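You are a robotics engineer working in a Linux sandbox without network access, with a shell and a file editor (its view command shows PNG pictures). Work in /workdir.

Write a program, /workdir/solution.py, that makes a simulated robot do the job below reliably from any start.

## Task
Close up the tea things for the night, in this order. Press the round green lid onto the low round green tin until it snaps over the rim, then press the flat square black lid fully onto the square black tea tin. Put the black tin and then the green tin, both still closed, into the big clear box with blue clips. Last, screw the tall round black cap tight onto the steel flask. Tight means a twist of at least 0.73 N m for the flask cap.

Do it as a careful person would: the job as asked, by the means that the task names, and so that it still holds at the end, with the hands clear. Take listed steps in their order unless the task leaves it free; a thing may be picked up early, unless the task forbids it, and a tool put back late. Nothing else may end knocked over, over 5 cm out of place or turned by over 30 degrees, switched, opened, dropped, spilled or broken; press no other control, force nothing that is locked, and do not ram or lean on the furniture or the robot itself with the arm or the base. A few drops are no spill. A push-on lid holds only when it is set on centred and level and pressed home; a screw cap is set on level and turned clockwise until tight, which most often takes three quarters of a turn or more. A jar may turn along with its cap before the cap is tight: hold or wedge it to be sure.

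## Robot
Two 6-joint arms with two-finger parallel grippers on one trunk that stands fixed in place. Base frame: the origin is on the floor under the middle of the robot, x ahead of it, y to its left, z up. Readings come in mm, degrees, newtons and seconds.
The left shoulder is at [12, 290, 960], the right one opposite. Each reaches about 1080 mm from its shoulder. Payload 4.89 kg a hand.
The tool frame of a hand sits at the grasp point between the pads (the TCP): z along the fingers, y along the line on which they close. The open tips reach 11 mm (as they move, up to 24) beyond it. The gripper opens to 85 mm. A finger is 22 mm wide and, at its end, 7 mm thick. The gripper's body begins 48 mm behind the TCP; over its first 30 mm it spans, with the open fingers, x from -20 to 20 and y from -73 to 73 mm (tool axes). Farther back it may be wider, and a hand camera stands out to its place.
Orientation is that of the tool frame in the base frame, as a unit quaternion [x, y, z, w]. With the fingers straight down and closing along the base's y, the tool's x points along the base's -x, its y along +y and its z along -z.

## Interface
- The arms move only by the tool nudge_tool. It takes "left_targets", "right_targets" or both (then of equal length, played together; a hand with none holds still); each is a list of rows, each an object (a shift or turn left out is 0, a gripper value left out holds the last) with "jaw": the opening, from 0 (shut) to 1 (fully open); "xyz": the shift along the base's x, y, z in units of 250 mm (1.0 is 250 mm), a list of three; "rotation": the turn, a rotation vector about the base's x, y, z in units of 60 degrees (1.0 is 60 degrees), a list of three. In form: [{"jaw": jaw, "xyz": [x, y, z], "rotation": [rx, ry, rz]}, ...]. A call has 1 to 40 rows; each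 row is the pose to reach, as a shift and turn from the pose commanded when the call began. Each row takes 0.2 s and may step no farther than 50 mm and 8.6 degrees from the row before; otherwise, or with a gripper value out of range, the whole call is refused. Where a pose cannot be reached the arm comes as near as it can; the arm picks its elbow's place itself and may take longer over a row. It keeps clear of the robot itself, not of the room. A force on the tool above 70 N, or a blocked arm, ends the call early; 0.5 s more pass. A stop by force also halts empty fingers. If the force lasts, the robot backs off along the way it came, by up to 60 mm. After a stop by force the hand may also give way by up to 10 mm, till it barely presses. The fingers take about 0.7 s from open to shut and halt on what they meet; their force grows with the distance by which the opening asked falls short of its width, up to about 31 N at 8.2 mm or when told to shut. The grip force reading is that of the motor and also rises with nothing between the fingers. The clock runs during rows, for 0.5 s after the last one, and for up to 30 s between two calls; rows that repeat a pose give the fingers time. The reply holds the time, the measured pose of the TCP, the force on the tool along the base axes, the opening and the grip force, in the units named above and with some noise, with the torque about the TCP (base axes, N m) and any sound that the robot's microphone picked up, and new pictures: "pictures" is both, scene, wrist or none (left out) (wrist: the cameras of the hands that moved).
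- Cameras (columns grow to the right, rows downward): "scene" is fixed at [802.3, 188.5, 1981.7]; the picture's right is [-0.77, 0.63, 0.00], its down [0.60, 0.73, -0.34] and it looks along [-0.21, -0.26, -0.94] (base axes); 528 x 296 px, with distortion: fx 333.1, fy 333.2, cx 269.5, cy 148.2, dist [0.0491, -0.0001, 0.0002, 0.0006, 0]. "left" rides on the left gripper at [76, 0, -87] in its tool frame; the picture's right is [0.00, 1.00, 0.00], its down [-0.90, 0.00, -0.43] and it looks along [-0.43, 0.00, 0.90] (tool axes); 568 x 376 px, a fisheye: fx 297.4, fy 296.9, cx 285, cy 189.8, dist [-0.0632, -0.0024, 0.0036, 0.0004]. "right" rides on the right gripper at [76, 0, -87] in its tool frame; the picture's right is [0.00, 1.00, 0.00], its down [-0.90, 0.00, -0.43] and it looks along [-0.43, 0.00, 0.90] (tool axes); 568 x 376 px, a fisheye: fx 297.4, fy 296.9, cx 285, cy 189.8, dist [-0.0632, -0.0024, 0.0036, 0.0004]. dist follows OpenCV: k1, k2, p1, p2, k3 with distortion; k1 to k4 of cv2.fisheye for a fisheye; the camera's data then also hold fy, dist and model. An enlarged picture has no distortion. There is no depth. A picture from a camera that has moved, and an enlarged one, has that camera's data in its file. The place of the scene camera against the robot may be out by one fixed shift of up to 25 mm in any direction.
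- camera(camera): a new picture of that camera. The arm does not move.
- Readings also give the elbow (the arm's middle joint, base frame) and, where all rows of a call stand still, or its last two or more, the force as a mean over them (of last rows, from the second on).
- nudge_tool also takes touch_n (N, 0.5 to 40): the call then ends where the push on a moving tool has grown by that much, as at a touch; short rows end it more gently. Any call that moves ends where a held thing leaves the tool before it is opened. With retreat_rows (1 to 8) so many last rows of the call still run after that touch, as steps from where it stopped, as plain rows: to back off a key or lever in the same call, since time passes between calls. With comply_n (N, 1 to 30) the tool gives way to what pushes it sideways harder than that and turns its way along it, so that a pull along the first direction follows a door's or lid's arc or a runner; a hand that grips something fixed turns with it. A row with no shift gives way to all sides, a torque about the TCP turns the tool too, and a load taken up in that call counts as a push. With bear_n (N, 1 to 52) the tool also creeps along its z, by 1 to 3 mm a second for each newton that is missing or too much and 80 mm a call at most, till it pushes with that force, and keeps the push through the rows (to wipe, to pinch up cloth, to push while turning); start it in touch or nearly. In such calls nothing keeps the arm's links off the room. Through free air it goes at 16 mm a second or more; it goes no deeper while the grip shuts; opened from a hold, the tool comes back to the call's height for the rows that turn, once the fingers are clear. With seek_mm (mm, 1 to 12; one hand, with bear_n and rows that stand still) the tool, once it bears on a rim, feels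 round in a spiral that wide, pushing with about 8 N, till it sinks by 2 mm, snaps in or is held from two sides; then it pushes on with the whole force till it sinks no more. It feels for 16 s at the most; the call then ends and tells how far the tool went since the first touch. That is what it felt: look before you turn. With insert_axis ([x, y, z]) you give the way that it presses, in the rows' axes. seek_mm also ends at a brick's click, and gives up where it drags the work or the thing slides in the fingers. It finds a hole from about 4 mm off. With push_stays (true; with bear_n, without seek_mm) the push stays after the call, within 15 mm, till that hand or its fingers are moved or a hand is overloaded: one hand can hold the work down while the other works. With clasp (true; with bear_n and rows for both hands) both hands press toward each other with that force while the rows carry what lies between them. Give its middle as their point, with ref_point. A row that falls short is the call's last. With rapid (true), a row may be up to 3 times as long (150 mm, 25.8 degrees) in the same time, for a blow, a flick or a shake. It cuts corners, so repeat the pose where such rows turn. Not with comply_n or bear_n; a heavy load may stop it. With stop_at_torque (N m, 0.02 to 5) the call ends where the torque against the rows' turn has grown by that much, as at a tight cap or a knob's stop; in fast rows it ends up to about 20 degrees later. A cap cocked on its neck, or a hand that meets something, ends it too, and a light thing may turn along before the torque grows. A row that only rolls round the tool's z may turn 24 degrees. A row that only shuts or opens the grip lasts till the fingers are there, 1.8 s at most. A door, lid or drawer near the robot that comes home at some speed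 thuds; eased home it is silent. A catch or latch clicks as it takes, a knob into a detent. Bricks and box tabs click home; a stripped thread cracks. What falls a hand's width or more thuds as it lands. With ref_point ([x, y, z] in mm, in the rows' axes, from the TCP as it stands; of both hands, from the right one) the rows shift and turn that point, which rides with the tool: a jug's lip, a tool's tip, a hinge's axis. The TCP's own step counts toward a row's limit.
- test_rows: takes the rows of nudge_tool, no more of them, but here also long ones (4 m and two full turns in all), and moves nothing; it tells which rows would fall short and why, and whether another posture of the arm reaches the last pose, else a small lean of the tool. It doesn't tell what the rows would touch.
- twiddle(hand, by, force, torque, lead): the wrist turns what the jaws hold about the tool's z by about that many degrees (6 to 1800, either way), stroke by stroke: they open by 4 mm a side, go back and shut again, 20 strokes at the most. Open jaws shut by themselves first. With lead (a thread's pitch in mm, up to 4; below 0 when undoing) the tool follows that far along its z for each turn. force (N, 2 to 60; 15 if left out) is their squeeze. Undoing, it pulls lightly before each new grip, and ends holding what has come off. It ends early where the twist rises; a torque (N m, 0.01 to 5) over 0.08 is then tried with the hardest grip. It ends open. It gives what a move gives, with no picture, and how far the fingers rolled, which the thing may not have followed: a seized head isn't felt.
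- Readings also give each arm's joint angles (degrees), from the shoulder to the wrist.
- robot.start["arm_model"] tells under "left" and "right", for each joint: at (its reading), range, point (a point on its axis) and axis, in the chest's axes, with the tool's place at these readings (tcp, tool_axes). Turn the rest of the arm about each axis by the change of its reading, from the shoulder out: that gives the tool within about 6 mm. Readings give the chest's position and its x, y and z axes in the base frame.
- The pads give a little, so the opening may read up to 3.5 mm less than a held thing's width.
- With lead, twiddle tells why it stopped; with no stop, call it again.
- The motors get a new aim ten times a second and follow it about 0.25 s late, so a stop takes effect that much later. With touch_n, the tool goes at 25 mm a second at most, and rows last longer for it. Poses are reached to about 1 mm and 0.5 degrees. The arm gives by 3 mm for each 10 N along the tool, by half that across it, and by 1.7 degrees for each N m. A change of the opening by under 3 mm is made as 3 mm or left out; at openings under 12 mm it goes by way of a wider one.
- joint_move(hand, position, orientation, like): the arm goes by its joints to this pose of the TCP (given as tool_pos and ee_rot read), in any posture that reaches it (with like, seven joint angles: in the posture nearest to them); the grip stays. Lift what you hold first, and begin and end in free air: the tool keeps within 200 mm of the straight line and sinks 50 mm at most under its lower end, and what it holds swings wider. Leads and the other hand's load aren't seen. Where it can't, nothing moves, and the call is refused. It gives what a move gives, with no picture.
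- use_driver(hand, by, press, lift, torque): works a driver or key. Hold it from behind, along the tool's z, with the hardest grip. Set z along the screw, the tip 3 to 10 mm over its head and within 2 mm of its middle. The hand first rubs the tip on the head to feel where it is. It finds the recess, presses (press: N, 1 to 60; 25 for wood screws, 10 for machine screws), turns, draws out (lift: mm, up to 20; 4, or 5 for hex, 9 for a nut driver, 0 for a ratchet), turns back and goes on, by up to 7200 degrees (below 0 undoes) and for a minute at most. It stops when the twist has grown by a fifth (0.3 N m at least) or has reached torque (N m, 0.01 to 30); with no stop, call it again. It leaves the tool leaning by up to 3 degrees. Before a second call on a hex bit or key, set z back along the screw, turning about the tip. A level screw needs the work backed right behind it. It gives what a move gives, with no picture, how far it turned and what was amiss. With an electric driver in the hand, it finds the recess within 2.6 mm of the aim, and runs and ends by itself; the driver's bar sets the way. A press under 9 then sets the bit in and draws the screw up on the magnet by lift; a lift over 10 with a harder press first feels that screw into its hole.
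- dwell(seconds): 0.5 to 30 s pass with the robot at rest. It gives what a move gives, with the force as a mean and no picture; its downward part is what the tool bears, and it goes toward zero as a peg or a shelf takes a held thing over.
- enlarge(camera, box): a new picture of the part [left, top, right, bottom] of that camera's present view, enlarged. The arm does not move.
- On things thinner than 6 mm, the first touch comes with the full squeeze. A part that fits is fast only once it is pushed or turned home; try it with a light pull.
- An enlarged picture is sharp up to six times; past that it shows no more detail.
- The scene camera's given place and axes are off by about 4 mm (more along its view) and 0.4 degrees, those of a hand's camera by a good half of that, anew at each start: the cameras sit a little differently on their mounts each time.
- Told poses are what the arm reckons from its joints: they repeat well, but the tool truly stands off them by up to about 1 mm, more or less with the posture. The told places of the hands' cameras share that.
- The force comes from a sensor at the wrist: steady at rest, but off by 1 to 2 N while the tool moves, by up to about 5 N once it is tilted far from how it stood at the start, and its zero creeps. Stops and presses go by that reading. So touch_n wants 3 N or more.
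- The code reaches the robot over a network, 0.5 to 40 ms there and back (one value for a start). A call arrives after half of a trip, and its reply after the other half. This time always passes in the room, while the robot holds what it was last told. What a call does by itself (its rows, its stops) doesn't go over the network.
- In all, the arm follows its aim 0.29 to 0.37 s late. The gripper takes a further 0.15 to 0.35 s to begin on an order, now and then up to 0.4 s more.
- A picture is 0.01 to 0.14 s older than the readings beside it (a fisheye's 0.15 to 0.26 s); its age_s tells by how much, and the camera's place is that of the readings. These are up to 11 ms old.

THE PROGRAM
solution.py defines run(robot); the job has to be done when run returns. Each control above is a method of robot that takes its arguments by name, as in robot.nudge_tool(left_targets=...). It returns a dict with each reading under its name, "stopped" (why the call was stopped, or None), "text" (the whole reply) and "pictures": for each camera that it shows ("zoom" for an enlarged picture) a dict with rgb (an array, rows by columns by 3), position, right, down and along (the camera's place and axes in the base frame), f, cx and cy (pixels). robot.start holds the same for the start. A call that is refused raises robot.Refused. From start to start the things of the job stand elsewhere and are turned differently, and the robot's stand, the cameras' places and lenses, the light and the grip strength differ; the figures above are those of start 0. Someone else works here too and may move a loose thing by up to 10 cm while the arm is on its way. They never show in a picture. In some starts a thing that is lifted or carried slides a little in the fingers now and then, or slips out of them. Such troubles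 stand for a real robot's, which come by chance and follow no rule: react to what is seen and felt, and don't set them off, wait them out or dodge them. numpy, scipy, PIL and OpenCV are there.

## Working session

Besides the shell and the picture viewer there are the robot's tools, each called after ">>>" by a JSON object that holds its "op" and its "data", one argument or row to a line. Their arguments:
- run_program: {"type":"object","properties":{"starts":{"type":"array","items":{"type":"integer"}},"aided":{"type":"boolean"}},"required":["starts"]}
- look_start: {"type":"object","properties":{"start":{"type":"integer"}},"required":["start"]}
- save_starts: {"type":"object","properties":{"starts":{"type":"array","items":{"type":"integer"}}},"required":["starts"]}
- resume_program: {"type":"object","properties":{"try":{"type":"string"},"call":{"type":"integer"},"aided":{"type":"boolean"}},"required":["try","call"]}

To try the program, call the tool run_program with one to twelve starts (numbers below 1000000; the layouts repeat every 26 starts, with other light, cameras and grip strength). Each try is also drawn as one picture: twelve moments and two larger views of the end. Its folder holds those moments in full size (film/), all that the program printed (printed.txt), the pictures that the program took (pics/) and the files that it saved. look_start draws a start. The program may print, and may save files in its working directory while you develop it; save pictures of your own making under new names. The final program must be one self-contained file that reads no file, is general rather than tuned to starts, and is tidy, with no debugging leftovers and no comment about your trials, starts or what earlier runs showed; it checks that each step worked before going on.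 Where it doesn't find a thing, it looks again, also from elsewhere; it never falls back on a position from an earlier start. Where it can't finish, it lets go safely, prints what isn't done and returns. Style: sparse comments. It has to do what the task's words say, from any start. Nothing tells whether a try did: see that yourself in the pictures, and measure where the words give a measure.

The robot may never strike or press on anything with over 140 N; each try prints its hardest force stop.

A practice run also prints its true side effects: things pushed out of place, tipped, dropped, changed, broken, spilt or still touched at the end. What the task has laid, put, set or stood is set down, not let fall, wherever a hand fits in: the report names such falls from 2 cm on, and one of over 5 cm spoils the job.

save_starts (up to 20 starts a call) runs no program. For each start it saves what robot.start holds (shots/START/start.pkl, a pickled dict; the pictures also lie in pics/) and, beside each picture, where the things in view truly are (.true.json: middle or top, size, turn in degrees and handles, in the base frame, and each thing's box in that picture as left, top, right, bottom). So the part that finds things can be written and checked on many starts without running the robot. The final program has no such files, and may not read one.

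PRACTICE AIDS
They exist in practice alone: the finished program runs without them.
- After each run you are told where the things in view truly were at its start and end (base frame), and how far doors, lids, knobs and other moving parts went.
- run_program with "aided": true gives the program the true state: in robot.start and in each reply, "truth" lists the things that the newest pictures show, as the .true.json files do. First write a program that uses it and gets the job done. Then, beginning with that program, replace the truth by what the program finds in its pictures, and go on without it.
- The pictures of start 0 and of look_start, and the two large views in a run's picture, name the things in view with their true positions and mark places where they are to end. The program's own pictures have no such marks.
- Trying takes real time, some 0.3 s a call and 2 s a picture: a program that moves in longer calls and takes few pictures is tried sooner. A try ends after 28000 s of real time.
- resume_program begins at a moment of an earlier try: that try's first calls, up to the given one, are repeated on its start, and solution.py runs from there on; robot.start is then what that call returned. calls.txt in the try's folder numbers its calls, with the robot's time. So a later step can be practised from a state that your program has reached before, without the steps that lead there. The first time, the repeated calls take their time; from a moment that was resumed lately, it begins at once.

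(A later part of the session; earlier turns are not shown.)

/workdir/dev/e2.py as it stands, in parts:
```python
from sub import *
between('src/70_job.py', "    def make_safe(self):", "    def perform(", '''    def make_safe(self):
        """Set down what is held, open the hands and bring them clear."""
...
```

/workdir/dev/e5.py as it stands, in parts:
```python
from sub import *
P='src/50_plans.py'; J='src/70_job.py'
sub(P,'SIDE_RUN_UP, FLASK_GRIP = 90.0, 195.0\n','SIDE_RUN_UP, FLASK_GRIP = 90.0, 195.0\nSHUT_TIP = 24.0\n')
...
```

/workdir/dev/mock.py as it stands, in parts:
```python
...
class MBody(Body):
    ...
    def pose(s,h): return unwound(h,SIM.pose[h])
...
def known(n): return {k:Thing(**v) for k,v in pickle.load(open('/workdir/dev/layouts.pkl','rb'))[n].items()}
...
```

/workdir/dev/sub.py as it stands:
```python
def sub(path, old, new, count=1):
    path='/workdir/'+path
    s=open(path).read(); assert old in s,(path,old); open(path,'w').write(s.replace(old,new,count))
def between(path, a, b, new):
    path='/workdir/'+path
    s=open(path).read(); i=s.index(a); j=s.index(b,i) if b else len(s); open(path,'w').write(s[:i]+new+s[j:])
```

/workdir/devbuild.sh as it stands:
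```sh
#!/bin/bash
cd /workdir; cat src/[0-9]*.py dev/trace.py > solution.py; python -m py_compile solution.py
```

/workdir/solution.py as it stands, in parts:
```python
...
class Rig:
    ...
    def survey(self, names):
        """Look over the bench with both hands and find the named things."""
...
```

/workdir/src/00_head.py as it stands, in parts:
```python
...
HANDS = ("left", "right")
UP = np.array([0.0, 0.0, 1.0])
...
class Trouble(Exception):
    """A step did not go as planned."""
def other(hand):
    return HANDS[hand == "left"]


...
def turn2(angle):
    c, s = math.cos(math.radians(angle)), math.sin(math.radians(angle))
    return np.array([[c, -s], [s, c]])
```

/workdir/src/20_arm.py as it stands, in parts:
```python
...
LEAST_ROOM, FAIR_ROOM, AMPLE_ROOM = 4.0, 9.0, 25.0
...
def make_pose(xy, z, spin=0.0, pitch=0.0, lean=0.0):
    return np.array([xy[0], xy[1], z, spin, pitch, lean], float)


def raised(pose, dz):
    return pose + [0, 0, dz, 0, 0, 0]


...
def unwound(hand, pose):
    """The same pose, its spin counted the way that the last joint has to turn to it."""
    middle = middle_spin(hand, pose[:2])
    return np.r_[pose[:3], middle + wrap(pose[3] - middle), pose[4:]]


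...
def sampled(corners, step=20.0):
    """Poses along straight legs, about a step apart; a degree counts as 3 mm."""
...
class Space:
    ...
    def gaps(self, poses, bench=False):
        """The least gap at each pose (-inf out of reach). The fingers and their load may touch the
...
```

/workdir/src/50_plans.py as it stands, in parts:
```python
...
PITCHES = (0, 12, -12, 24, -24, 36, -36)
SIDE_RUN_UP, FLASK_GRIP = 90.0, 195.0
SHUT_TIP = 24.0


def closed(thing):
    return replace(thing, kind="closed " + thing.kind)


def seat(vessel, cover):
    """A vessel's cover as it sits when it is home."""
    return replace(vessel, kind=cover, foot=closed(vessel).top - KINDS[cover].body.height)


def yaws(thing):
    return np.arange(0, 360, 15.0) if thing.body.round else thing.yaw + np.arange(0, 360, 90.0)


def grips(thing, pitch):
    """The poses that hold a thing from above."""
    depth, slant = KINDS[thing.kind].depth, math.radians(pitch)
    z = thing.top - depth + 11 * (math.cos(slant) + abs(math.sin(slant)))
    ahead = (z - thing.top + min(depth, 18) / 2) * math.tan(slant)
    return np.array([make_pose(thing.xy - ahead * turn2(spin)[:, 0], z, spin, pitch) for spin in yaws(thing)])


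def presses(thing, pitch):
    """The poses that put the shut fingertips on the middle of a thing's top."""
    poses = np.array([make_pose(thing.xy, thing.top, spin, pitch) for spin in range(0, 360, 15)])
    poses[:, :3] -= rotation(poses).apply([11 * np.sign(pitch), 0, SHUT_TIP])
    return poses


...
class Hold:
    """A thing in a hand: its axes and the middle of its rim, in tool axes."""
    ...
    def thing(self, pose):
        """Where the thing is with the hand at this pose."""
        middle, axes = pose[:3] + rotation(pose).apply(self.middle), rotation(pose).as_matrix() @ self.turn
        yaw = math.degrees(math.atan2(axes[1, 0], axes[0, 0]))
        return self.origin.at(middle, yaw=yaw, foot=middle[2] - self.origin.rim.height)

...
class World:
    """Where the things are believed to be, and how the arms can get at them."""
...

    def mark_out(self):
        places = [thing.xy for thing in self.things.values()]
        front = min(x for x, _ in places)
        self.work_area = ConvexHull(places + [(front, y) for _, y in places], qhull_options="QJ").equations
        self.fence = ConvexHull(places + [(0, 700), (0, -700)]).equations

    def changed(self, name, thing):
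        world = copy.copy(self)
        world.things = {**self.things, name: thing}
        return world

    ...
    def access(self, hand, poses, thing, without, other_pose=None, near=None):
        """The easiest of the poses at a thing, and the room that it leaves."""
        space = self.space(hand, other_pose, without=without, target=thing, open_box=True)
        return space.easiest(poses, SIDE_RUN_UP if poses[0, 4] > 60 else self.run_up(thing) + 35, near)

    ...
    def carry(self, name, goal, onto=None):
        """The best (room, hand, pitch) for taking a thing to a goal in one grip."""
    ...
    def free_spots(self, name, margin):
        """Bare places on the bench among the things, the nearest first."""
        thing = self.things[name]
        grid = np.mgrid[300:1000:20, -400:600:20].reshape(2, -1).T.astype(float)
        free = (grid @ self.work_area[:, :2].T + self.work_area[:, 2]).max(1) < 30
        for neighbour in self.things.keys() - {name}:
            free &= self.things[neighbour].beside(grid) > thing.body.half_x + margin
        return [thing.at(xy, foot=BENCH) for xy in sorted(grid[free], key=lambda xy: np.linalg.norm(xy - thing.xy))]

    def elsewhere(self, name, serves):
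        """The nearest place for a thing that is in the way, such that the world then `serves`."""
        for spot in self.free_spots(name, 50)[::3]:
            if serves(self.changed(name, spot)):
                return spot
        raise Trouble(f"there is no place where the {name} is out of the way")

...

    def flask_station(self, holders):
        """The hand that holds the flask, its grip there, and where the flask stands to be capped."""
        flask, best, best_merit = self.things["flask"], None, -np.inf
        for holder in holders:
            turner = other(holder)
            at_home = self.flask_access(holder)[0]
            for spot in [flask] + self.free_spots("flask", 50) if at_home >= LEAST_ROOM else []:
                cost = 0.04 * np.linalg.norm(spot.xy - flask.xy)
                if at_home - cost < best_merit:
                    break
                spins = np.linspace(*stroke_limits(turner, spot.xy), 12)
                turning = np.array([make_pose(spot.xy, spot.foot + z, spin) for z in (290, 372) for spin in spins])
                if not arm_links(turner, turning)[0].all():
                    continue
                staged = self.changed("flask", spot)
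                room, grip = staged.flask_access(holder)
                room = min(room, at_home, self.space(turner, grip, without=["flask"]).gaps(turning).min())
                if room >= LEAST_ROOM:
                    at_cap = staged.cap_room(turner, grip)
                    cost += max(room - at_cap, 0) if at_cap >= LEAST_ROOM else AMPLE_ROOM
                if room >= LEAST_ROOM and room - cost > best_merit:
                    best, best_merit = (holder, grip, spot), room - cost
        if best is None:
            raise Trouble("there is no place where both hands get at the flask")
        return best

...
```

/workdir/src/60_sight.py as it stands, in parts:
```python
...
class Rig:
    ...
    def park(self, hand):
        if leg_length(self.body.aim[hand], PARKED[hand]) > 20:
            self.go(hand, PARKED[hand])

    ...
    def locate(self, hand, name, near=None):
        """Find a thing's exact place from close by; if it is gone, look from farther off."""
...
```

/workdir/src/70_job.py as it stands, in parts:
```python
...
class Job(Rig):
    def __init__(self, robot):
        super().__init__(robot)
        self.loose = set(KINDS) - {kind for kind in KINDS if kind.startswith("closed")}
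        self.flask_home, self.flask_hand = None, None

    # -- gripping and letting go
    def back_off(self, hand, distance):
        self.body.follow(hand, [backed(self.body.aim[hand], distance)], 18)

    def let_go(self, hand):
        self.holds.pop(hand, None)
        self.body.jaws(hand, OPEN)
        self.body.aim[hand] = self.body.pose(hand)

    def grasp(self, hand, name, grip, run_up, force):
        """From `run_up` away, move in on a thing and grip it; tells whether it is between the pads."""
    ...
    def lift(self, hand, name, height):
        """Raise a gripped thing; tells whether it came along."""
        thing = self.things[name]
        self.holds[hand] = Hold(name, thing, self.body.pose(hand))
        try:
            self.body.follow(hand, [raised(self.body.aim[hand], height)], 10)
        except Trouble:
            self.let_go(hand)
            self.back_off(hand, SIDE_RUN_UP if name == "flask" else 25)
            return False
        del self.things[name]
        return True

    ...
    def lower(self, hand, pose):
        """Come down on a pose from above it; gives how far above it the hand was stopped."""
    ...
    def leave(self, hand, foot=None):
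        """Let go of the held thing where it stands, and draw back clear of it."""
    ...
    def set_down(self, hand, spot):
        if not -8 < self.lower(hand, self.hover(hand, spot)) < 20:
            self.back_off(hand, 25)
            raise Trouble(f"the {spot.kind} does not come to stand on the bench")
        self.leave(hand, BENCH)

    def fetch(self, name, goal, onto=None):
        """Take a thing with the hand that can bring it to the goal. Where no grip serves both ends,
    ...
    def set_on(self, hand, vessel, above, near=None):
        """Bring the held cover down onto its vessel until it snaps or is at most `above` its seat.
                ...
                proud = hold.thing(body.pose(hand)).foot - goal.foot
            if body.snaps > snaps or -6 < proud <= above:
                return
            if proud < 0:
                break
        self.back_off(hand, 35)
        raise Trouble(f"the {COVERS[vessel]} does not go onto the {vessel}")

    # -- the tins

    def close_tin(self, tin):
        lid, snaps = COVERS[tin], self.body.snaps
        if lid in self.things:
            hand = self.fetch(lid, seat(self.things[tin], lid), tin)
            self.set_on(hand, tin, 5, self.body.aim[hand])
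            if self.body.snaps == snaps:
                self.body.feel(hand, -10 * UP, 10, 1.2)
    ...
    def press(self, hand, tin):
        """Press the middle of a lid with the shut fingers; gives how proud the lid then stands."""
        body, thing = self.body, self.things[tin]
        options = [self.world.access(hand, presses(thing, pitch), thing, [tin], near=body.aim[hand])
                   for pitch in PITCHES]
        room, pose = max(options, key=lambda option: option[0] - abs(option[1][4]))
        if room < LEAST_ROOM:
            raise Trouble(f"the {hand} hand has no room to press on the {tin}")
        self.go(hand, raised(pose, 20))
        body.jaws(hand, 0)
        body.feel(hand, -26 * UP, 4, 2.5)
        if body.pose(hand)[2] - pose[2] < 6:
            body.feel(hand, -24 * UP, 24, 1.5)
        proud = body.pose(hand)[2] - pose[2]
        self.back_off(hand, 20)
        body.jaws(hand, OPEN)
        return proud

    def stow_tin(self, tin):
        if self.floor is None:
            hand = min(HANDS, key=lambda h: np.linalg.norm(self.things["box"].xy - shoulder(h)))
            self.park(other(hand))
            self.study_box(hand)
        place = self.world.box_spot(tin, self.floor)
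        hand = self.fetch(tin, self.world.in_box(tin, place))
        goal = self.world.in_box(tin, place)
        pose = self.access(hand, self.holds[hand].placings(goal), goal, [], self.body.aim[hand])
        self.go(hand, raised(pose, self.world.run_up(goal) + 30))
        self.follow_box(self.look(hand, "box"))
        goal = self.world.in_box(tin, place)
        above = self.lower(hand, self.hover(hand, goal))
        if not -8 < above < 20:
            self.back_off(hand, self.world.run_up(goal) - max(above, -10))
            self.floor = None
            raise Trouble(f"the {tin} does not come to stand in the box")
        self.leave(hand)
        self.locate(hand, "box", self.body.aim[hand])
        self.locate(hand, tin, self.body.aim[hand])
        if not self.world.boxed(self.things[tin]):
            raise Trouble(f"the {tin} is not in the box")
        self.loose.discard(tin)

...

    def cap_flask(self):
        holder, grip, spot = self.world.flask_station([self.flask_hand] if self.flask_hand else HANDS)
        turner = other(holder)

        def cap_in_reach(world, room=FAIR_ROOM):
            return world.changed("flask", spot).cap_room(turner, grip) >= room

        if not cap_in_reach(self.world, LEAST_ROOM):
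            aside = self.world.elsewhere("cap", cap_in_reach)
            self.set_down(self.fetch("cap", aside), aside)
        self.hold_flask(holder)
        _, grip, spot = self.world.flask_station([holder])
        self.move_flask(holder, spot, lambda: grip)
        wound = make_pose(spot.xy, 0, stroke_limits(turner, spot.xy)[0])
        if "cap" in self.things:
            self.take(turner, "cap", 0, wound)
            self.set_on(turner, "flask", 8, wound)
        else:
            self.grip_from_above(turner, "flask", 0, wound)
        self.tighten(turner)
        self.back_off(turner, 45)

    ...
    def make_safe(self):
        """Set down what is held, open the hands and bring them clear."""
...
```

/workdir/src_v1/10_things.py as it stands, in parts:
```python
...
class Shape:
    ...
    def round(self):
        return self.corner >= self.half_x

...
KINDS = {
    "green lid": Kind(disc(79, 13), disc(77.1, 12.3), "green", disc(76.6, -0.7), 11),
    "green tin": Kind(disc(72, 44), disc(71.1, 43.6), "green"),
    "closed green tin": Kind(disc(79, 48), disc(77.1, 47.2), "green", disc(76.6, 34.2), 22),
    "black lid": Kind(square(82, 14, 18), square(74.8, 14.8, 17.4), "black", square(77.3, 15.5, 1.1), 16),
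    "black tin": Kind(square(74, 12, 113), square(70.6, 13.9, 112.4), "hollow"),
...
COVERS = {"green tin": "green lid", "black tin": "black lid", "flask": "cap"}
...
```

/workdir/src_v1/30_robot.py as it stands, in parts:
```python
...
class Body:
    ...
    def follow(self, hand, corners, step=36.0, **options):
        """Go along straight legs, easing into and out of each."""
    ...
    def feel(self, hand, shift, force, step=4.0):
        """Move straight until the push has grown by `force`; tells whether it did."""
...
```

View /workdir/pics/a.png

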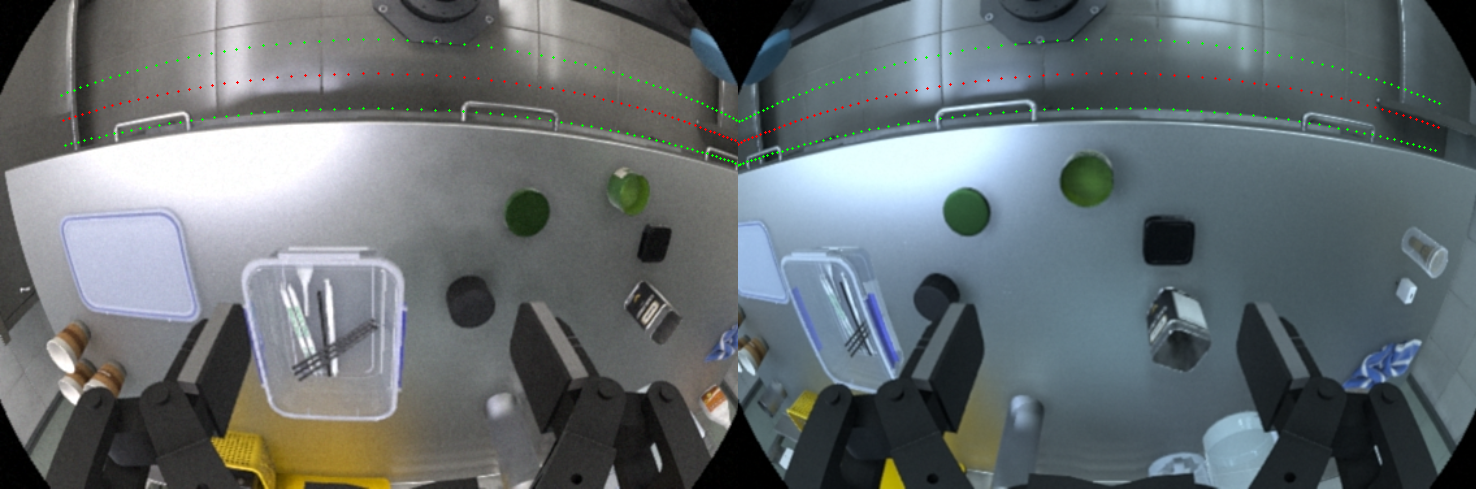

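```bash
pkill -f mock.py; sleep 1; pkill -f mock.py; cd /workdir/dev && python - <<'EOF'
from sub import *
P='src/50_plans.py'
between(P,'    def mark_out(self):','    def changed(','''    def mark_out(self):
        """Bound the part of the bench that is known to be bare. Its edge may lie just before the nearest thing."""
        places = [thing.xy for thing in self.things.values()]
        front = min(x for x, _ in places)
        sides = ConvexHull(places + [(front - 1, y) for _, y in places]).equations - [0, 0, 30]
        self.work_area = np.r_[sides, [[-1, 0, front + 10]]]
        self.fence = ConvexHull(places + [(0, 700), (0, -700)]).equations

''')
sub(P,'self.work_area[:, 2]).max(1) < 30','self.work_area[:, 2]).max(1) < 0')
EOF
export OMP_NUM_THREADS=1 OPENBLAS_NUM_THREADS=1; (python mock.py 0 26 > m0.txt; python mock.py 240 440 > m2.txt) > /dev/null 2>&1 &
sleep 1; cd /workdir; sed -n 1,40p dev/test_cap.py; cat dev/mk.sh; ls runs/019_start0/pics | head -50 | tr '\n' ' '
```

```text
import pickle
def brief(rep, h='left'):
    o = 'right_' if h == 'left' else 'left_'
    return ' | '.join(l for l in rep['text'].split('\n') if not any(k in l for k in (o, 'chest', 'elbow', 'truth', 'allow', 'so far'))).replace(h + '_', '')
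SAVED = []
def pic(b, h, tag, *names):
    rep = b.call('camera', camera=h)
    SAVED.append((tag, rep['pictures'][h], {k: v for k, v in rep.items() if k != 'pictures'}))
    pickle.dump(SAVED, open('saved.pkl', 'wb'))
    print(tag, [(t['name'], t['centre'], t['yaw'], t['tilt']) for t in rep['truth'] if t['name'] in names])
def go(b, W, h, pose, load=None, **kw):
    way = Space(h, W.values(), b.pose(other(h)), load=load).route(b.aim[h], pose, keep_low=load is not None)
    print('way', h, None if way is None else np.round(way).tolist())
    b.follow(h, way[1:], **kw)
def load_of(thing, pose):
    return rotation(pose).inv().apply(thing.hull() - pose[:3])

def run(robot):
    b = Body(robot)
    W = dict(gt=Thing('green tin', 494, 424), bt=Thing('black tin', 811, 297, -73), box=Thing('box', 746, -250), fl=Thing('flask', 743, 185),
             gl=Thing('green lid', 550, 60), bl=Thing('black lid', 600, 370), cap=Thing('cap', 700, -20))
    go(b, W, 'left', make_pose((330, 480), 1250))
    h = 'right'
    go(b, W, h, make_pose((760, -250), 1120, 0, 0)); pic(b, h, 'box')
    go(b, W, h, make_pose((830, -250), 1050, 90, 0)); pic(b, h, 'box')
    go(b, W, h, make_pose((700, -20), 960, 0)); pic(b, h, 'cap')
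    go(b, W, h, make_pose((700, -20), 960, 80)); pic(b, h, 'cap')
    b.feel(h, [0, 0, -80], 5)
    print(b.jaws(h, 0)); cap = W.pop('cap'); load = load_of(cap, b.pose(h))
    b.follow(h, [raised(b.aim[h], 40)]); pic(b, h, 'cap', 'flask cap')
    go(b, W, h, make_pose((480, -300), 1100, 0), load)
    h = 'left'
    go(b, W, h, make_pose((743, 185), 1180, 0)); pic(b, h, 'mouth')
    go(b, W, h, make_pose((743, 185), 1180, -90)); pic(b, h, 'mouth')
    G = make_pose((743, 185), 1045, -25, 76); z = rotation(G).apply(UP)
    G[:3] -= 2 * z
    pre = G - np.r_[90 * z[:2], 0, 0, 0, 0]
    go(b, W, h, pre); pic(b, h, 'pre')
    print(brief(b.feel(h, (G - pre)[:3], 4), h))
#!/bin/bash
cd /workdir; cat src/00_head.py src/10_things.py src/20_arm.py src/30_robot.py dev/util.py - > solution.py
000_left.json 000_left.png 000_right.json 000_right.png 000_scene.json 000_scene.png 005_right.json 005_right.png 008_right.json 008_right.png 012_right.json 012_right.png 018_left.json 018_left.png 020_left.json 020_left.png 024_left.json 024_left.png 028_left.json 028_left.png 031_left.json 031_left.png 033_left.json 033_left.png 036_left.json 036_left.png 038_left.json 038_left.png 046_left.json 046_left.png 048_left.json 048_left.png 059_left.json 059_left.png 069_left.json 069_left.png 083_right.json 083_right.png 085_right.json 085_right.png 089_right.json 089_right.png 094_left.json 094_left.png 096_left.json 096_left.png 100_left.json 100_left.png 104_left.json 104_left.png 
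```

```bash
cd /workdir/dev && cat m0.txt | cut -c1-200; grep -c " ok " m2.txt; grep -v " ok " m2.txt | sed 's/Not done: \([^,]*\).*/ND \1/' | cut -c1-300; grep -B3 -A1 "held" ../runs/010_start0/printed.txt | head -20 | cut -c1-250
```

```text
0 ok  greenlid:l0 blacklid:l0 blacktin:r24 greentin:r0 flask:l288 cap:r0 flask:l288 22.5m 6s 
1 ok  greenlid:l0 blacklid:l0 blacktin:l24 greentin:r0 flask:l223 cap:r0 flask:l223 23.7m 5s 
2 ok  greenlid:l0 blacklid:l0 blacktin:l24 greentin:r0 flask:l377 cap:r0 flask:l377 23.9m 4s 
3 ok  greenlid:l0 blacklid:l0 blacktin:l24 greentin:r0 flask:l374 cap:r0 flask:l374 24.4m 7s 
4 ok  greenlid:l0 blacklid:l0 blacktin:l0 greentin:r0 flask:l349 cap:r0 flask:l349 23.8m 6s 
5 ok  greenlid:l0 blacklid:l0 blacktin:r0 greentin:r0 flask:l335 cap:r0 flask:l335 21.9m 5s 
6 ok  greenlid:l0 blacklid:l0 blacktin:l36 greentin:r0 flask:l307 cap:r0 flask:l307 24.0m 6s 
7 ok  greenlid:l0 blacklid:l0 blacktin:r12 greentin:r0 cap:l0 flask:r180 cap:l0 flask:r180 24.5m 6s 
8 ok  greenlid:l0 blacklid:l24 blacktin:l24 blacktin:r0 greentin:r24 flask:l286 cap:r0 flask:l286 27.9m 12s 
9 ok  greenlid:l0 blacklid:l0 blacktin:l0 greentin:r0 flask:l290 cap:r0 flask:l290 23.3m 6s 
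10 ok  greenlid:l0 blacklid:l0 blacktin:l0 greentin:r0 flask:l342 cap:r0 flask:l342 23.3m 6s 
11 ok  greenlid:l0 blacklid:l0 blacktin:l24 greentin:r0 flask:l286 cap:r0 flask:l286 24.5m 8s 
12 ok  greenlid:l0 blacklid:l0 blacktin:l12 greentin:r-24 flask:l138 cap:r0 flask:l138 23.1m 7s 
13 ok  greenlid:l0 blacklid:l0 blacktin:l0 blacktin:r0 greentin:r-24 flask:l177 cap:r0 flask:l177 24.7m 12s 
14 ok  greenlid:l0 blacklid:l0 blacktin:l12 greentin:r0 flask:l138 cap:r0 flask:l138 22.8m 7s 
15 ok  greenlid:r0 blacklid:l0 blacktin:l24 greentin:r0 flask:l319 cap:r0 flask:l319 24.6m 6s 
16 ok  greenlid:l0 blacklid:l0 blacktin:l36 greentin:r0 flask:l406 cap:r0 flask:l406 26.1m 4s 
17 ok  greenlid:l0 blacklid:l0 blacktin:l12 greentin:r0 flask:l137 cap:r0 flask:l137 23.4m 5s 
18 ok  greenlid:l0 blacklid:l0 blacktin:l0 blacktin:r36 greentin:r-12 cap:l36 flask:r41 cap:l0 flask:r41 32.0m 9s 
19 ok  greenlid:l0 blacklid:l0 blacktin:r0 greentin:r0 flask:l326 cap:r0 flask:l326 21.9m 5s 
20 ok  greenlid:l0 blacklid:l0 blacktin:l24 greentin:r0 flask:l372 cap:r0 flask:l372 24.2m 4s 
21 ok  greenlid:l0 blacklid:l0 blacktin:l24 greentin:r0 flask:l322 cap:r0 flask:l322 24.1m 7s 
22 ok  greenlid:l0 blacklid:l0 blacktin:r24 greentin:r0 flask:l371 cap:r0 flask:l371 22.3m 4s 
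23 ok  greenlid:l0 blacklid:l0 blacktin:l12 greentin:r-12 flask:l399 cap:r0 flask:l399 24.6m 4s 
24 ok  greenlid:l0 blacklid:l0 blacktin:l24 greentin:r24 flask:l187 cap:r0 flask:l187 23.9m 6s 
25 ok  greenlid:l0 blacklid:l0 blacktin:l12 greentin:r0 flask:l308 cap:r0 flask:l308 24.0m 7s 
18
  File "solution.py", line 442, in run
    b.follow(h, [raised(b.aim[h], 30)]); pic(b, h, 'held', *N)
    ~~~~~~~~^^^^^^^^^^^^^^^^^^^^^^^^^^^
  File "solution.py", line 389, in follow
    raise Trouble(f"the {hand} arm was {reply['stopped']}")
<run_path>.Trouble: the left arm was stopped in row 4 (left hand): the held thing left the tool; the commanded pose is now the measured one
```

```bash
cd /workdir/dev && cat > e5.py <<'EOF'
from sub import *
P='src/50_plans.py'; J='src/70_job.py'
sub(P,'cost += max(room - at_cap, 0) if at_cap >= LEAST_ROOM else AMPLE_ROOM','cost += max(room - at_cap, 0) if at_cap >= LEAST_ROOM else 60')
between(P,'    depth, slant = KINDS[thing.kind].depth','def presses(','''    slant = math.radians(pitch)
    z = thing.top - KINDS[thing.kind].depth + 11 * (math.cos(slant) + abs(math.sin(slant)))
    return np.array([make_pose(thing.xy, z, spin, pitch) for spin in yaws(thing)])


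''')
sub(P,'    def flask_station(self, holders):','''    def turnover(self, name, hands=HANDS):
        """The best (room, hand, poses) for turning a cover over by two quarter turns about the pads:
        from the bench onto its edge and, with a new grip, from its edge onto the bench."""
        cover, options = self.things[name], []
        edge = cover.foot + cover.body.half_x
        for hand in hands:
            space = self.space(hand, without=[name])
            for first, last in zip(grips(cover, -50), grips(cover, 30)):
                first, last = unwound(hand, first), unwound(hand, last)
                across = (first[2] + last[2] - cover.foot - cover.top) * turn2(first[3])[:, 0]
                poses = [first, make_pose(cover.xy, edge, first[3], 40),
                         make_pose(cover.xy + across, edge, first[3], -60), last]
                way = sampled([raised(pose, dz) for pose in poses for dz in (TURN_RISE, 0, TURN_RISE)])
                options.append((np.minimum(space.gaps(way), AMPLE_ROOM).mean() if space.gaps(way).min() >= LEAST_ROOM else -np.inf, hand, poses))
        return max(options, key=lambda option: option[0])

    def flask_station(self, holders):''')
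sub(P,'SHUT_TIP = 24.0\n','SHUT_TIP, TURN_RISE = 24.0, 65.0\n')
sub(J,'''        self.flask_home, self.flask_hand = None, None
''','''        self.handled = set()
        self.flask_home, self.flask_hand = None, None
''')
sub(J,'''        self.holds[hand] = Hold(name, thing, self.body.pose(hand))
''','''        self.holds[hand] = Hold(name, thing, self.body.pose(hand))
        self.handled.add(name)
''')
between(J,'    # -- the tins','''        options = [self.world.access(hand, presses''','''    def press(self, hand, name):
        """Press the middle of a thing's top with the shut fingers; gives how much higher it is than expected."""
        body, thing = self.body, self.things[name]
''')
sub(J,'thing, [tin], near=body.aim[hand])\n                   for pitch in PITCHES]','thing, [name], near=body.aim[hand])\n                   for pitch in PITCHES]')
sub(J,'no room to press on the {tin}','no room to press on the {name}')
sub(J,'    def stow_tin(self, tin):','''    def approach(self, name):
        """Find a thing's exact place with a hand that gets at it; gives that hand."""
        hand = self.world.carry(name, self.things[name])[1] or "left"
        self.park(other(hand))
        self.locate(hand, name)
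        return hand

    def right_cover(self, name):
        """A cover that has been handled may have fallen upside down; then the fingertips sink into it."""
        if name not in self.handled or name not in self.things or self.press(self.approach(name), name) > -6:
            return
        if self.world.turnover(name)[0] < LEAST_ROOM:
            spot = self.world.elsewhere(name, lambda world: world.turnover(name)[0] >= LEAST_ROOM)
            self.set_down(self.fetch(name, spot), spot)
        _, hand, poses = self.world.turnover(name)
        self.park(other(hand))
        self.locate(hand, name, raised(poses[0], TURN_RISE))
        room, _, poses = self.world.turnover(name, [hand])
        for grip, rest in (poses[:2], poses[2:]):
            if room < LEAST_ROOM or not self.grasp(hand, name, grip, TURN_RISE, 4):
                raise Trouble(f"the {name} can't be turned over")
            self.body.follow(hand, [raised(grip, 40), raised(rest, 30)], 14)
            self.lower(hand, rest)
            self.let_go(hand)
            self.back_off(hand, TURN_RISE)

    # -- the tins

    def close_tin(self, tin):
        lid = COVERS[tin]
        self.right_cover(lid)
        for _ in range(3):
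            if lid in self.things:
                hand = self.lay_lid(tin)
                self.locate(hand, tin, raised(self.body.aim[hand], 40))
            else:
                hand = self.approach(tin)
            proud = self.press(hand, tin)
            if abs(proud) <= 2.5:
                self.loose.discard(lid)
                return
            self.things[tin] = thing = replace(self.things[tin], kind=tin)
            self.things[lid] = replace(seat(thing, lid), foot=seat(thing, lid).foot + max(proud, 0))
        raise Trouble(f"the {lid} does not go home")

    def lay_lid(self, tin):
        """Set a tin's lid on it and push it down; gives the hand that did."""
        lid, snaps = COVERS[tin], self.body.snaps
        hand = self.fetch(lid, seat(self.things[tin], lid), tin)
        self.set_on(hand, tin, 5, self.body.aim[hand])
        if self.body.snaps == snaps:
            self.body.feel(hand, -10 * UP, 10, 1.2)
        self.leave(hand)
        self.things[tin] = closed(self.things[tin])
        del self.things[lid]
        return hand

    def stow_tin(self, tin):''')
sub(J,'''    def cap_flask(self):
''','''    def cap_flask(self):
        self.right_cover("cap")
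''')
EOF
python e5.py; cat > t27.py <<'EOF'
from mock import *
for n in range(26):
    W=World(); W.things=known(n); W.mark_out(); out=[]
    for name in ('green lid','black lid','cap'):
        t0=time.time(); room,hand,poses=W.turnover(name); s=f'{name}: {room:.0f} {hand} {poses[0][3]:.0f} {W.space(hand,without=[name]).gaps(np.array(poses)).round()}'
        if room<4:
            try: spot=W.elsewhere(name,lambda w:w.turnover(name)[0]>=4); s+=f' ->{np.linalg.norm(spot.xy-W.things[name].xy):.0f}'
            except Trouble: s+=' NONE'
        out.append(s+f' {time.time()-t0:.1f}s')
    print(n,' | '.join(out),flush=True)
EOF
OMP_NUM_THREADS=1 python t27.py
```

```text
0 green lid: 25 left -165 [20. 30. 24. 20.] 0.2s | black lid: -inf left -0 [-54.  36. -86.  31.] ->51 0.1s | cap: 24 right 150 [24. 17.  9. 22.] 0.2s
1 green lid: 25 left 30 [20. 35. 24. 31.] 0.2s | black lid: 25 left 0 [20. 24. 25. 17.] 0.1s | cap: 24 right 150 [14. 17.  9. 22.] 0.2s
2 green lid: 25 left -150 [20. 18. 24. 14.] 0.1s | black lid: 18 left -90 [10. 13.  7. 31.] 0.1s | cap: 24 right 165 [ 6. 25.  9. 27.] 0.2s
3 green lid: 25 left 30 [20. 35. 24. 31.] 0.3s | black lid: 18 left -90 [18. 10. 18.  8.] 0.1s | cap: 24 right 165 [ 6. 25.  9. 27.] 0.3s
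4 green lid: 25 left 60 [20. 35. 24. 31.] 0.2s | black lid: 25 left -90 [20. 36. 25. 31.] 0.0s | cap: 25 left -180 [34. 30. 10. 30.] 0.3s
5 green lid: 25 left 90 [20. 35. 24. 31.] 0.2s | black lid: 25 left -90 [20. 36. 25. 31.] 0.0s | cap: -inf left -0 [-inf   6. -inf   2.] ->20 0.5s
6 green lid: 25 left -150 [20. 35. 24. 31.] 0.2s | black lid: -inf left 0 [-37.  36. -45.  31.] ->30 0.1s | cap: 24 right 150 [19. 17.  9. 22.] 0.1s
7 green lid: -inf left 0 [-38.  35. -inf  31.] ->41 0.5s | black lid: -inf left 0 [-33.  36. -inf  31.] NONE 0.3s | cap: -inf left -0 [-inf  -1. -inf  -2.] NONE 1.4s
8 green lid: 25 left 30 [20. 35. 24. 31.] 0.3s | black lid: -inf left -0 [-21.  36. -49.  31.] ->14 0.0s | cap: -inf left -0 [-inf  33. -inf  34.] ->22 0.6s
9 green lid: 25 left 30 [20. 35. 24. 31.] 0.4s | black lid: 25 left -90 [20. 36. 25. 31.] 0.1s | cap: 25 right 0 [34. 16. 22. 34.] 0.2s
10 green lid: 25 left 75 [20. 35. 24. 31.] 0.3s | black lid: 24 left -90 [11. 29. 23. 17.] 0.1s | cap: 25 left 15 [37. 25. 22. 27.] 0.3s
11 green lid: 25 left 60 [20. 35. 24. 31.] 0.3s | black lid: 25 left 90 [20. 36. 25. 31.] 0.1s | cap: -inf left 0 [-inf  33. -inf  34.] ->22 0.5s
12 green lid: 25 left 75 [20. 35. 24. 31.] 0.2s | black lid: -inf left 0 [ -5.  -8. -31. -10.] ->100 0.3s | cap: -inf left -0 [-inf   5. -inf   2.] ->22 0.3s
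13 green lid: 25 left 75 [20. 35. 24. 31.] 0.3s | black lid: -inf left 0 [ -3.   2. -30.  -1.] ->22 0.1s | cap: 24 right 150 [13. 17.  9. 22.] 0.2s
14 green lid: 25 left 90 [20. 35. 22. 31.] 0.2s | black lid: 25 left 0 [20. 36.  8. 31.] 0.0s | cap: 24 right 150 [12. 17.  9. 22.] 0.2s
15 green lid: 24 right 90 [20. 11. 24.  8.] 0.2s | black lid: 25 left 90 [20. 36. 25. 31.] 0.0s | cap: -inf left -0 [-inf -11. -inf   7.] ->57 0.6s
16 green lid: 25 left 45 [20. 35. 24. 31.] 0.2s | black lid: 25 left -90 [20. 29. 25. 31.] 0.1s | cap: 24 right 150 [19. 17.  9. 22.] 0.3s
17 green lid: 25 right 30 [20. 35. 24. 31.] 0.2s | black lid: -inf left -0 [ 20. -inf  25. -inf] ->41 0.2s | cap: 25 left 15 [37. 25. 22. 27.] 0.2s
18 green lid: -inf left 0 [-inf  35. -inf  31.] NONE 0.1s | black lid: -inf left 0 [-43.  16. -inf   8.] NONE 0.1s | cap: -inf left 0 [-inf  12. -inf   1.] ->61 1.0s
19 green lid: 25 left -165 [20. 35. 24. 31.] 0.4s | black lid: -inf left 0 [ -4.  36. -36.  31.] ->22 0.2s | cap: 25 right -0 [34. 25. 22. 34.] 0.1s
20 green lid: 25 right 120 [20. 26. 24. 20.] 0.3s | black lid: 24 left -87 [20. 21. 25. 21.] 0.0s | cap: -inf left -0 [-inf  31. -inf  31.] ->31 0.8s
21 green lid: 25 left 30 [20. 35. 24. 31.] 0.3s | black lid: 24 left 87 [20. 15. 25.  7.] 0.0s | cap: 24 right 165 [ 4. 23.  8. 25.] 0.2s
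22 green lid: 24 left -120 [20. 14. 24. 12.] 0.2s | black lid: 25 left -93 [20. 36. 15. 31.] 0.1s | cap: 25 right 165 [17. 26.  6. 28.] 0.2s
23 green lid: 25 left 30 [20. 35. 24. 31.] 0.3s | black lid: 25 left 3 [18. 36. 18. 31.] 0.0s | cap: 24 right 150 [13. 18.  9. 23.] 0.2s
24 green lid: 25 left 75 [20. 35. 24. 31.] 0.2s | black lid: -inf left 3 [ -1.  32. -23.  22.] NONE 0.1s | cap: 24 right 150 [13. 15.  9. 20.] 0.2s
25 green lid: 25 left 15 [20. 35. 24. 31.] 0.3s | black lid: 25 left 87 [20. 33. 25. 25.] 0.0s | cap: 23 right 150 [ 9.  9.  9. 14.] 0.3s
```

```bash
cd /workdir/dev && cat > e5.py <<'EOF'
from sub import *
P='src/50_plans.py'; J='src/70_job.py'
sub(P,'options.append((np.minimum(space.gaps(way), AMPLE_ROOM).mean() if space.gaps(way).min() >= LEAST_ROOM else -np.inf, hand, poses))','options.append((space.gaps(way).min(), hand, poses))')
sub(J,'''        if name not in self.handled or name not in self.things or self.press(self.approach(name), name) > -6:
            return
        if self.world.turnover(name)[0] < LEAST_ROOM:
            spot = self.world.elsewhere(name, lambda world: world.turnover(name)[0] >= LEAST_ROOM)
''','''        if name in self.handled and name in self.things and self.press(self.approach(name), name) < -6:
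            self.turn_over(name)

    def turn_over(self, name):
        if self.world.turnover(name)[0] < LEAST_ROOM + 2:
            spot = self.world.elsewhere(name, lambda world: world.turnover(name)[0] >= FAIR_ROOM)
''')
EOF
python e5.py; cat > h_flip.py <<'EOF'

# harness: turn the covers upside down first
_perform = Job.perform
def _flip_first(self, step):
    if self.world.fence is None:
        self.make_safe(); self.survey(sorted(self.loose)); self.world.mark_out()
        for name in ('green lid', 'black lid', 'cap'):
            try: self.turn_over(name)
            except Trouble as t: print('harness:', t); self.make_safe()
            self.handled.add(name)
        self.make_safe()
        try: self.survey(sorted(self.loose))
        except Trouble as t: print('harness:', t)
    return _perform(self, step)
Job.perform = _flip_first
EOF
cd /workdir; ./devbuild.sh; cat dev/h_flip.py >> solution.py; grep -c " ok " dev/m2.txt; grep -v " ok " dev/m2.txt | sed 's/Not done: \([^,]*\).*/ND \1/' | cut -c1-300
```

```text
27
260 BAD greenlid:l0 flask:l237 blacklid:l24 blacktin:l24 blacktin:r36 flask:l0 flask:l0 flask:l0 flask:l0 flask:l0 flask:l0 flask:l0 flask:l0 35.0m 65s Trouble: the green tin can't be brought to its place. Trouble: the green tin can't be brought to its place. ND putting the green tin into the box
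```

>>> {"op": "run_program", "data": {
  "starts": [1,4,9,14],
  "aided": true
}}

```text
start 1: the program ran to its end; ended at 609 s after 249 calls; force stops 0; side effects: none; picture: runs/024_start1/film.png
truly, at the start (base frame, mm): matcha tin middle [516.0, 189.0, 872.0], turned -163.0 degrees; tea tin middle [773.0, 457.0, 906.0], turned -29.0 degrees; clip box middle [696.0, -300.0, 900.0], turned -90.0 degrees; steel flask middle [837.0, 8.0, 990.0], turned 176.0 degrees; lid middle [550.0, 320.0, 859.0], turned -90.0 degrees; matcha tin lid middle [500.0, 10.0, 856.0], turned -90.0 degrees
truly, at the end (base frame, mm): matcha tin middle [516.0, 189.0, 872.0], turned -163.0 degrees; tea tin middle [773.0, 457.0, 906.0], turned -29.0 degrees; clip box middle [696.0, -300.0, 900.0], turned -90.0 degrees; steel flask middle [837.0, 8.0, 990.0], turned 176.0 degrees
truly, parts that move: left box clip turns from 0 (shut) to 198 (open) degrees: 196.7 at the start, 196.7 to 196.7 on the way, 196.7 at the end; right box clip turns from 0 (shut) to 198 (open) degrees: 196.7 at the start, 196.7 to 196.7 on the way, 196.7 at the end; middle bench drawer slides from 0 (shut) to 340 (open) mm: 0 at the start, 0 to 0 on the way, 0 at the end; left bench drawer slides from 0 (shut) to 340 (open) mm: 0 at the start, 0 to 0 on the way, 0 at the end
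[120s #47] harness: the green lid can't be turned over
[168s #64] harness: the black lid can't be turned over
[393s #153] Trouble: the green lid can't be turned over.
[473s #189] Trouble: the green lid is not where it was seen.
[604s #248] Trouble: the green lid can't be turned over.
[609s #249] Not done: closing the green tin, closing the black tin, putting the black tin into the box, putting the green tin into the box, screwing the cap onto the flask, putting the flask back.
[609s #249] cpu 30s pictures 50

start 4: the program ran to its end; ended at 655 s after 262 calls; force stops 0; side effects: none; picture: runs/024_start4/film.png
truly, at the start (base frame, mm): matcha tin middle [568.0, 69.0, 872.0], turned 169.0 degrees; tea tin middle [785.0, 203.0, 906.0], turned 172.0 degrees; clip box middle [596.0, -300.0, 900.0], turned -90.0 degrees; steel flask middle [916.0, -68.0, 990.0], turned 98.0 degrees; left box clip middle [600.0, -187.0, 922.0], turned to 196.7 degrees (shut 0.0, open 198.0); flask cap middle [550.0, -70.0, 873.0], turned -90.0 degrees; matcha tin lid middle [400.0, 10.0, 856.0], turned -90.0 degrees; lid middle [450.0, 320.0, 859.0], turned -90.0 degrees; china spoon middle [528.0, -336.0, 859.0], turned 178.0 degrees; right box clip middle [600.0, -414.0, 922.0], turned to 196.7 degrees (shut 0.0, open 198.0); paper-wrapped straw middle [622.0, -299.0, 857.0], turned 0.0 degrees
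truly, at the end (base frame, mm): matcha tin middle [568.0, 69.0, 872.0], turned 169.0 degrees; tea tin middle [785.0, 203.0, 906.0], turned 172.0 degrees; clip box middle [596.0, -300.0, 900.0], turned -90.0 degrees; steel flask middle [916.0, -68.0, 990.0], turned 98.0 degrees; whisk tube lid middle [450.0, 850.0, 949.0], turned -90.0 degrees
truly, parts that move: left box clip turns from 0 (shut) to 198 (open) degrees: 196.7 at the start, 196.7 to 196.7 on the way, 196.7 at the end; right box clip turns from 0 (shut) to 198 (open) degrees: 196.7 at the start, 196.7 to 196.7 on the way, 196.7 at the end
[119s #46] harness: the green lid can't be turned over
[414s #167] Trouble: the green lid can't be turned over.
[532s #214] Trouble: the green lid can't be turned over.
[650s #261] Trouble: the green lid can't be turned over.
[655s #262] Not done: closing the green tin, closing the black tin, putting the black tin into the box, putting the green tin into the box, screwing the cap onto the flask, putting the flask back.
[655s #262] cpu 30s pictures 42

start 9: the program ran to its end; ended at 573 s after 229 calls; force stops 0; side effects: none; picture: runs/024_start9/film.png
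truly, at the start (base frame, mm): matcha tin middle [590.0, 214.0, 872.0], turned 123.0 degrees; tea tin middle [857.0, 186.0, 906.0], turned -143.0 degrees; clip box middle [596.0, -300.0, 900.0], turned -90.0 degrees; steel flask middle [885.0, 27.0, 990.0], turned -24.0 degrees; lid middle [450.0, 320.0, 859.0], turned -90.0 degrees; matcha tin lid middle [400.0, 10.0, 856.0], turned -90.0 degrees
truly, at the end (base frame, mm): matcha tin middle [590.0, 214.0, 872.0], turned 123.0 degrees; tea tin middle [857.0, 186.0, 906.0], turned -143.0 degrees; clip box middle [596.0, -300.0, 900.0], turned -90.0 degrees; steel flask middle [885.0, 27.0, 990.0], turned -24.0 degrees
truly, parts that move: left box clip turns from 0 (shut) to 198 (open) degrees: 196.7 at the start, 196.7 to 196.7 on the way, 196.7 at the end; right box clip turns from 0 (shut) to 198 (open) degrees: 196.7 at the start, 196.7 to 196.7 on the way, 196.7 at the end; middle bench drawer slides from 0 (shut) to 340 (open) mm: 0 at the start, 0 to 0 on the way, 0 at the end
[125s #54] harness: the green lid can't be turned over
[368s #149] Trouble: the green lid is not where it was seen.
[452s #181] Trouble: the green lid is not where it was seen.
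[568s #228] Trouble: the green lid can't be turned over.
[573s #229] Not done: closing the green tin, closing the black tin, putting the black tin into the box, putting the green tin into the box, screwing the cap onto the flask, putting the flask back.
[573s #229] cpu 30s pictures 43

start 14: the program ran to its end; ended at 609 s after 251 calls; force stops 0; side effects: none; picture: runs/024_start14/film.png
truly, at the start (base frame, mm): matcha tin middle [434.0, 247.0, 872.0], turned 174.0 degrees; tea tin middle [848.0, 342.0, 906.0], turned -10.0 degrees; clip box middle [696.0, -250.0, 900.0], turned -90.0 degrees; steel flask middle [643.0, 230.0, 990.0], turned -151.0 degrees
truly, at the end (base frame, mm): matcha tin middle [434.0, 247.0, 872.0], turned 174.0 degrees; tea tin middle [848.0, 342.0, 906.0], turned -10.0 degrees; clip box middle [696.0, -250.0, 900.0], turned -90.0 degrees; steel flask middle [643.0, 230.0, 990.0], turned -151.0 degrees
truly, parts that move: left box clip turns from 0 (shut) to 198 (open) degrees: 196.7 at the start, 196.7 to 196.7 on the way, 196.7 at the end; right box clip turns from 0 (shut) to 198 (open) degrees: 196.7 at the start, 196.7 to 196.7 on the way, 196.7 at the end; middle bench drawer slides from 0 (shut) to 340 (open) mm: 0 at the start, 0 to 0 on the way, 0 at the end
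[119s #47] harness: the green lid can't be turned over
[230s #98] harness: the cap is not where it was seen
[350s #145] Trouble: the green lid can't be turned over.
[471s #194] Trouble: the green lid can't be turned over.
[602s #249] Trouble: the green lid can't be turned over.
[609s #251] Not done: closing the green tin, closing the black tin, putting the black tin into the box, putting the green tin into the box, screwing the cap onto the flask, putting the flask back.
[609s #251] cpu 30s pictures 46
```

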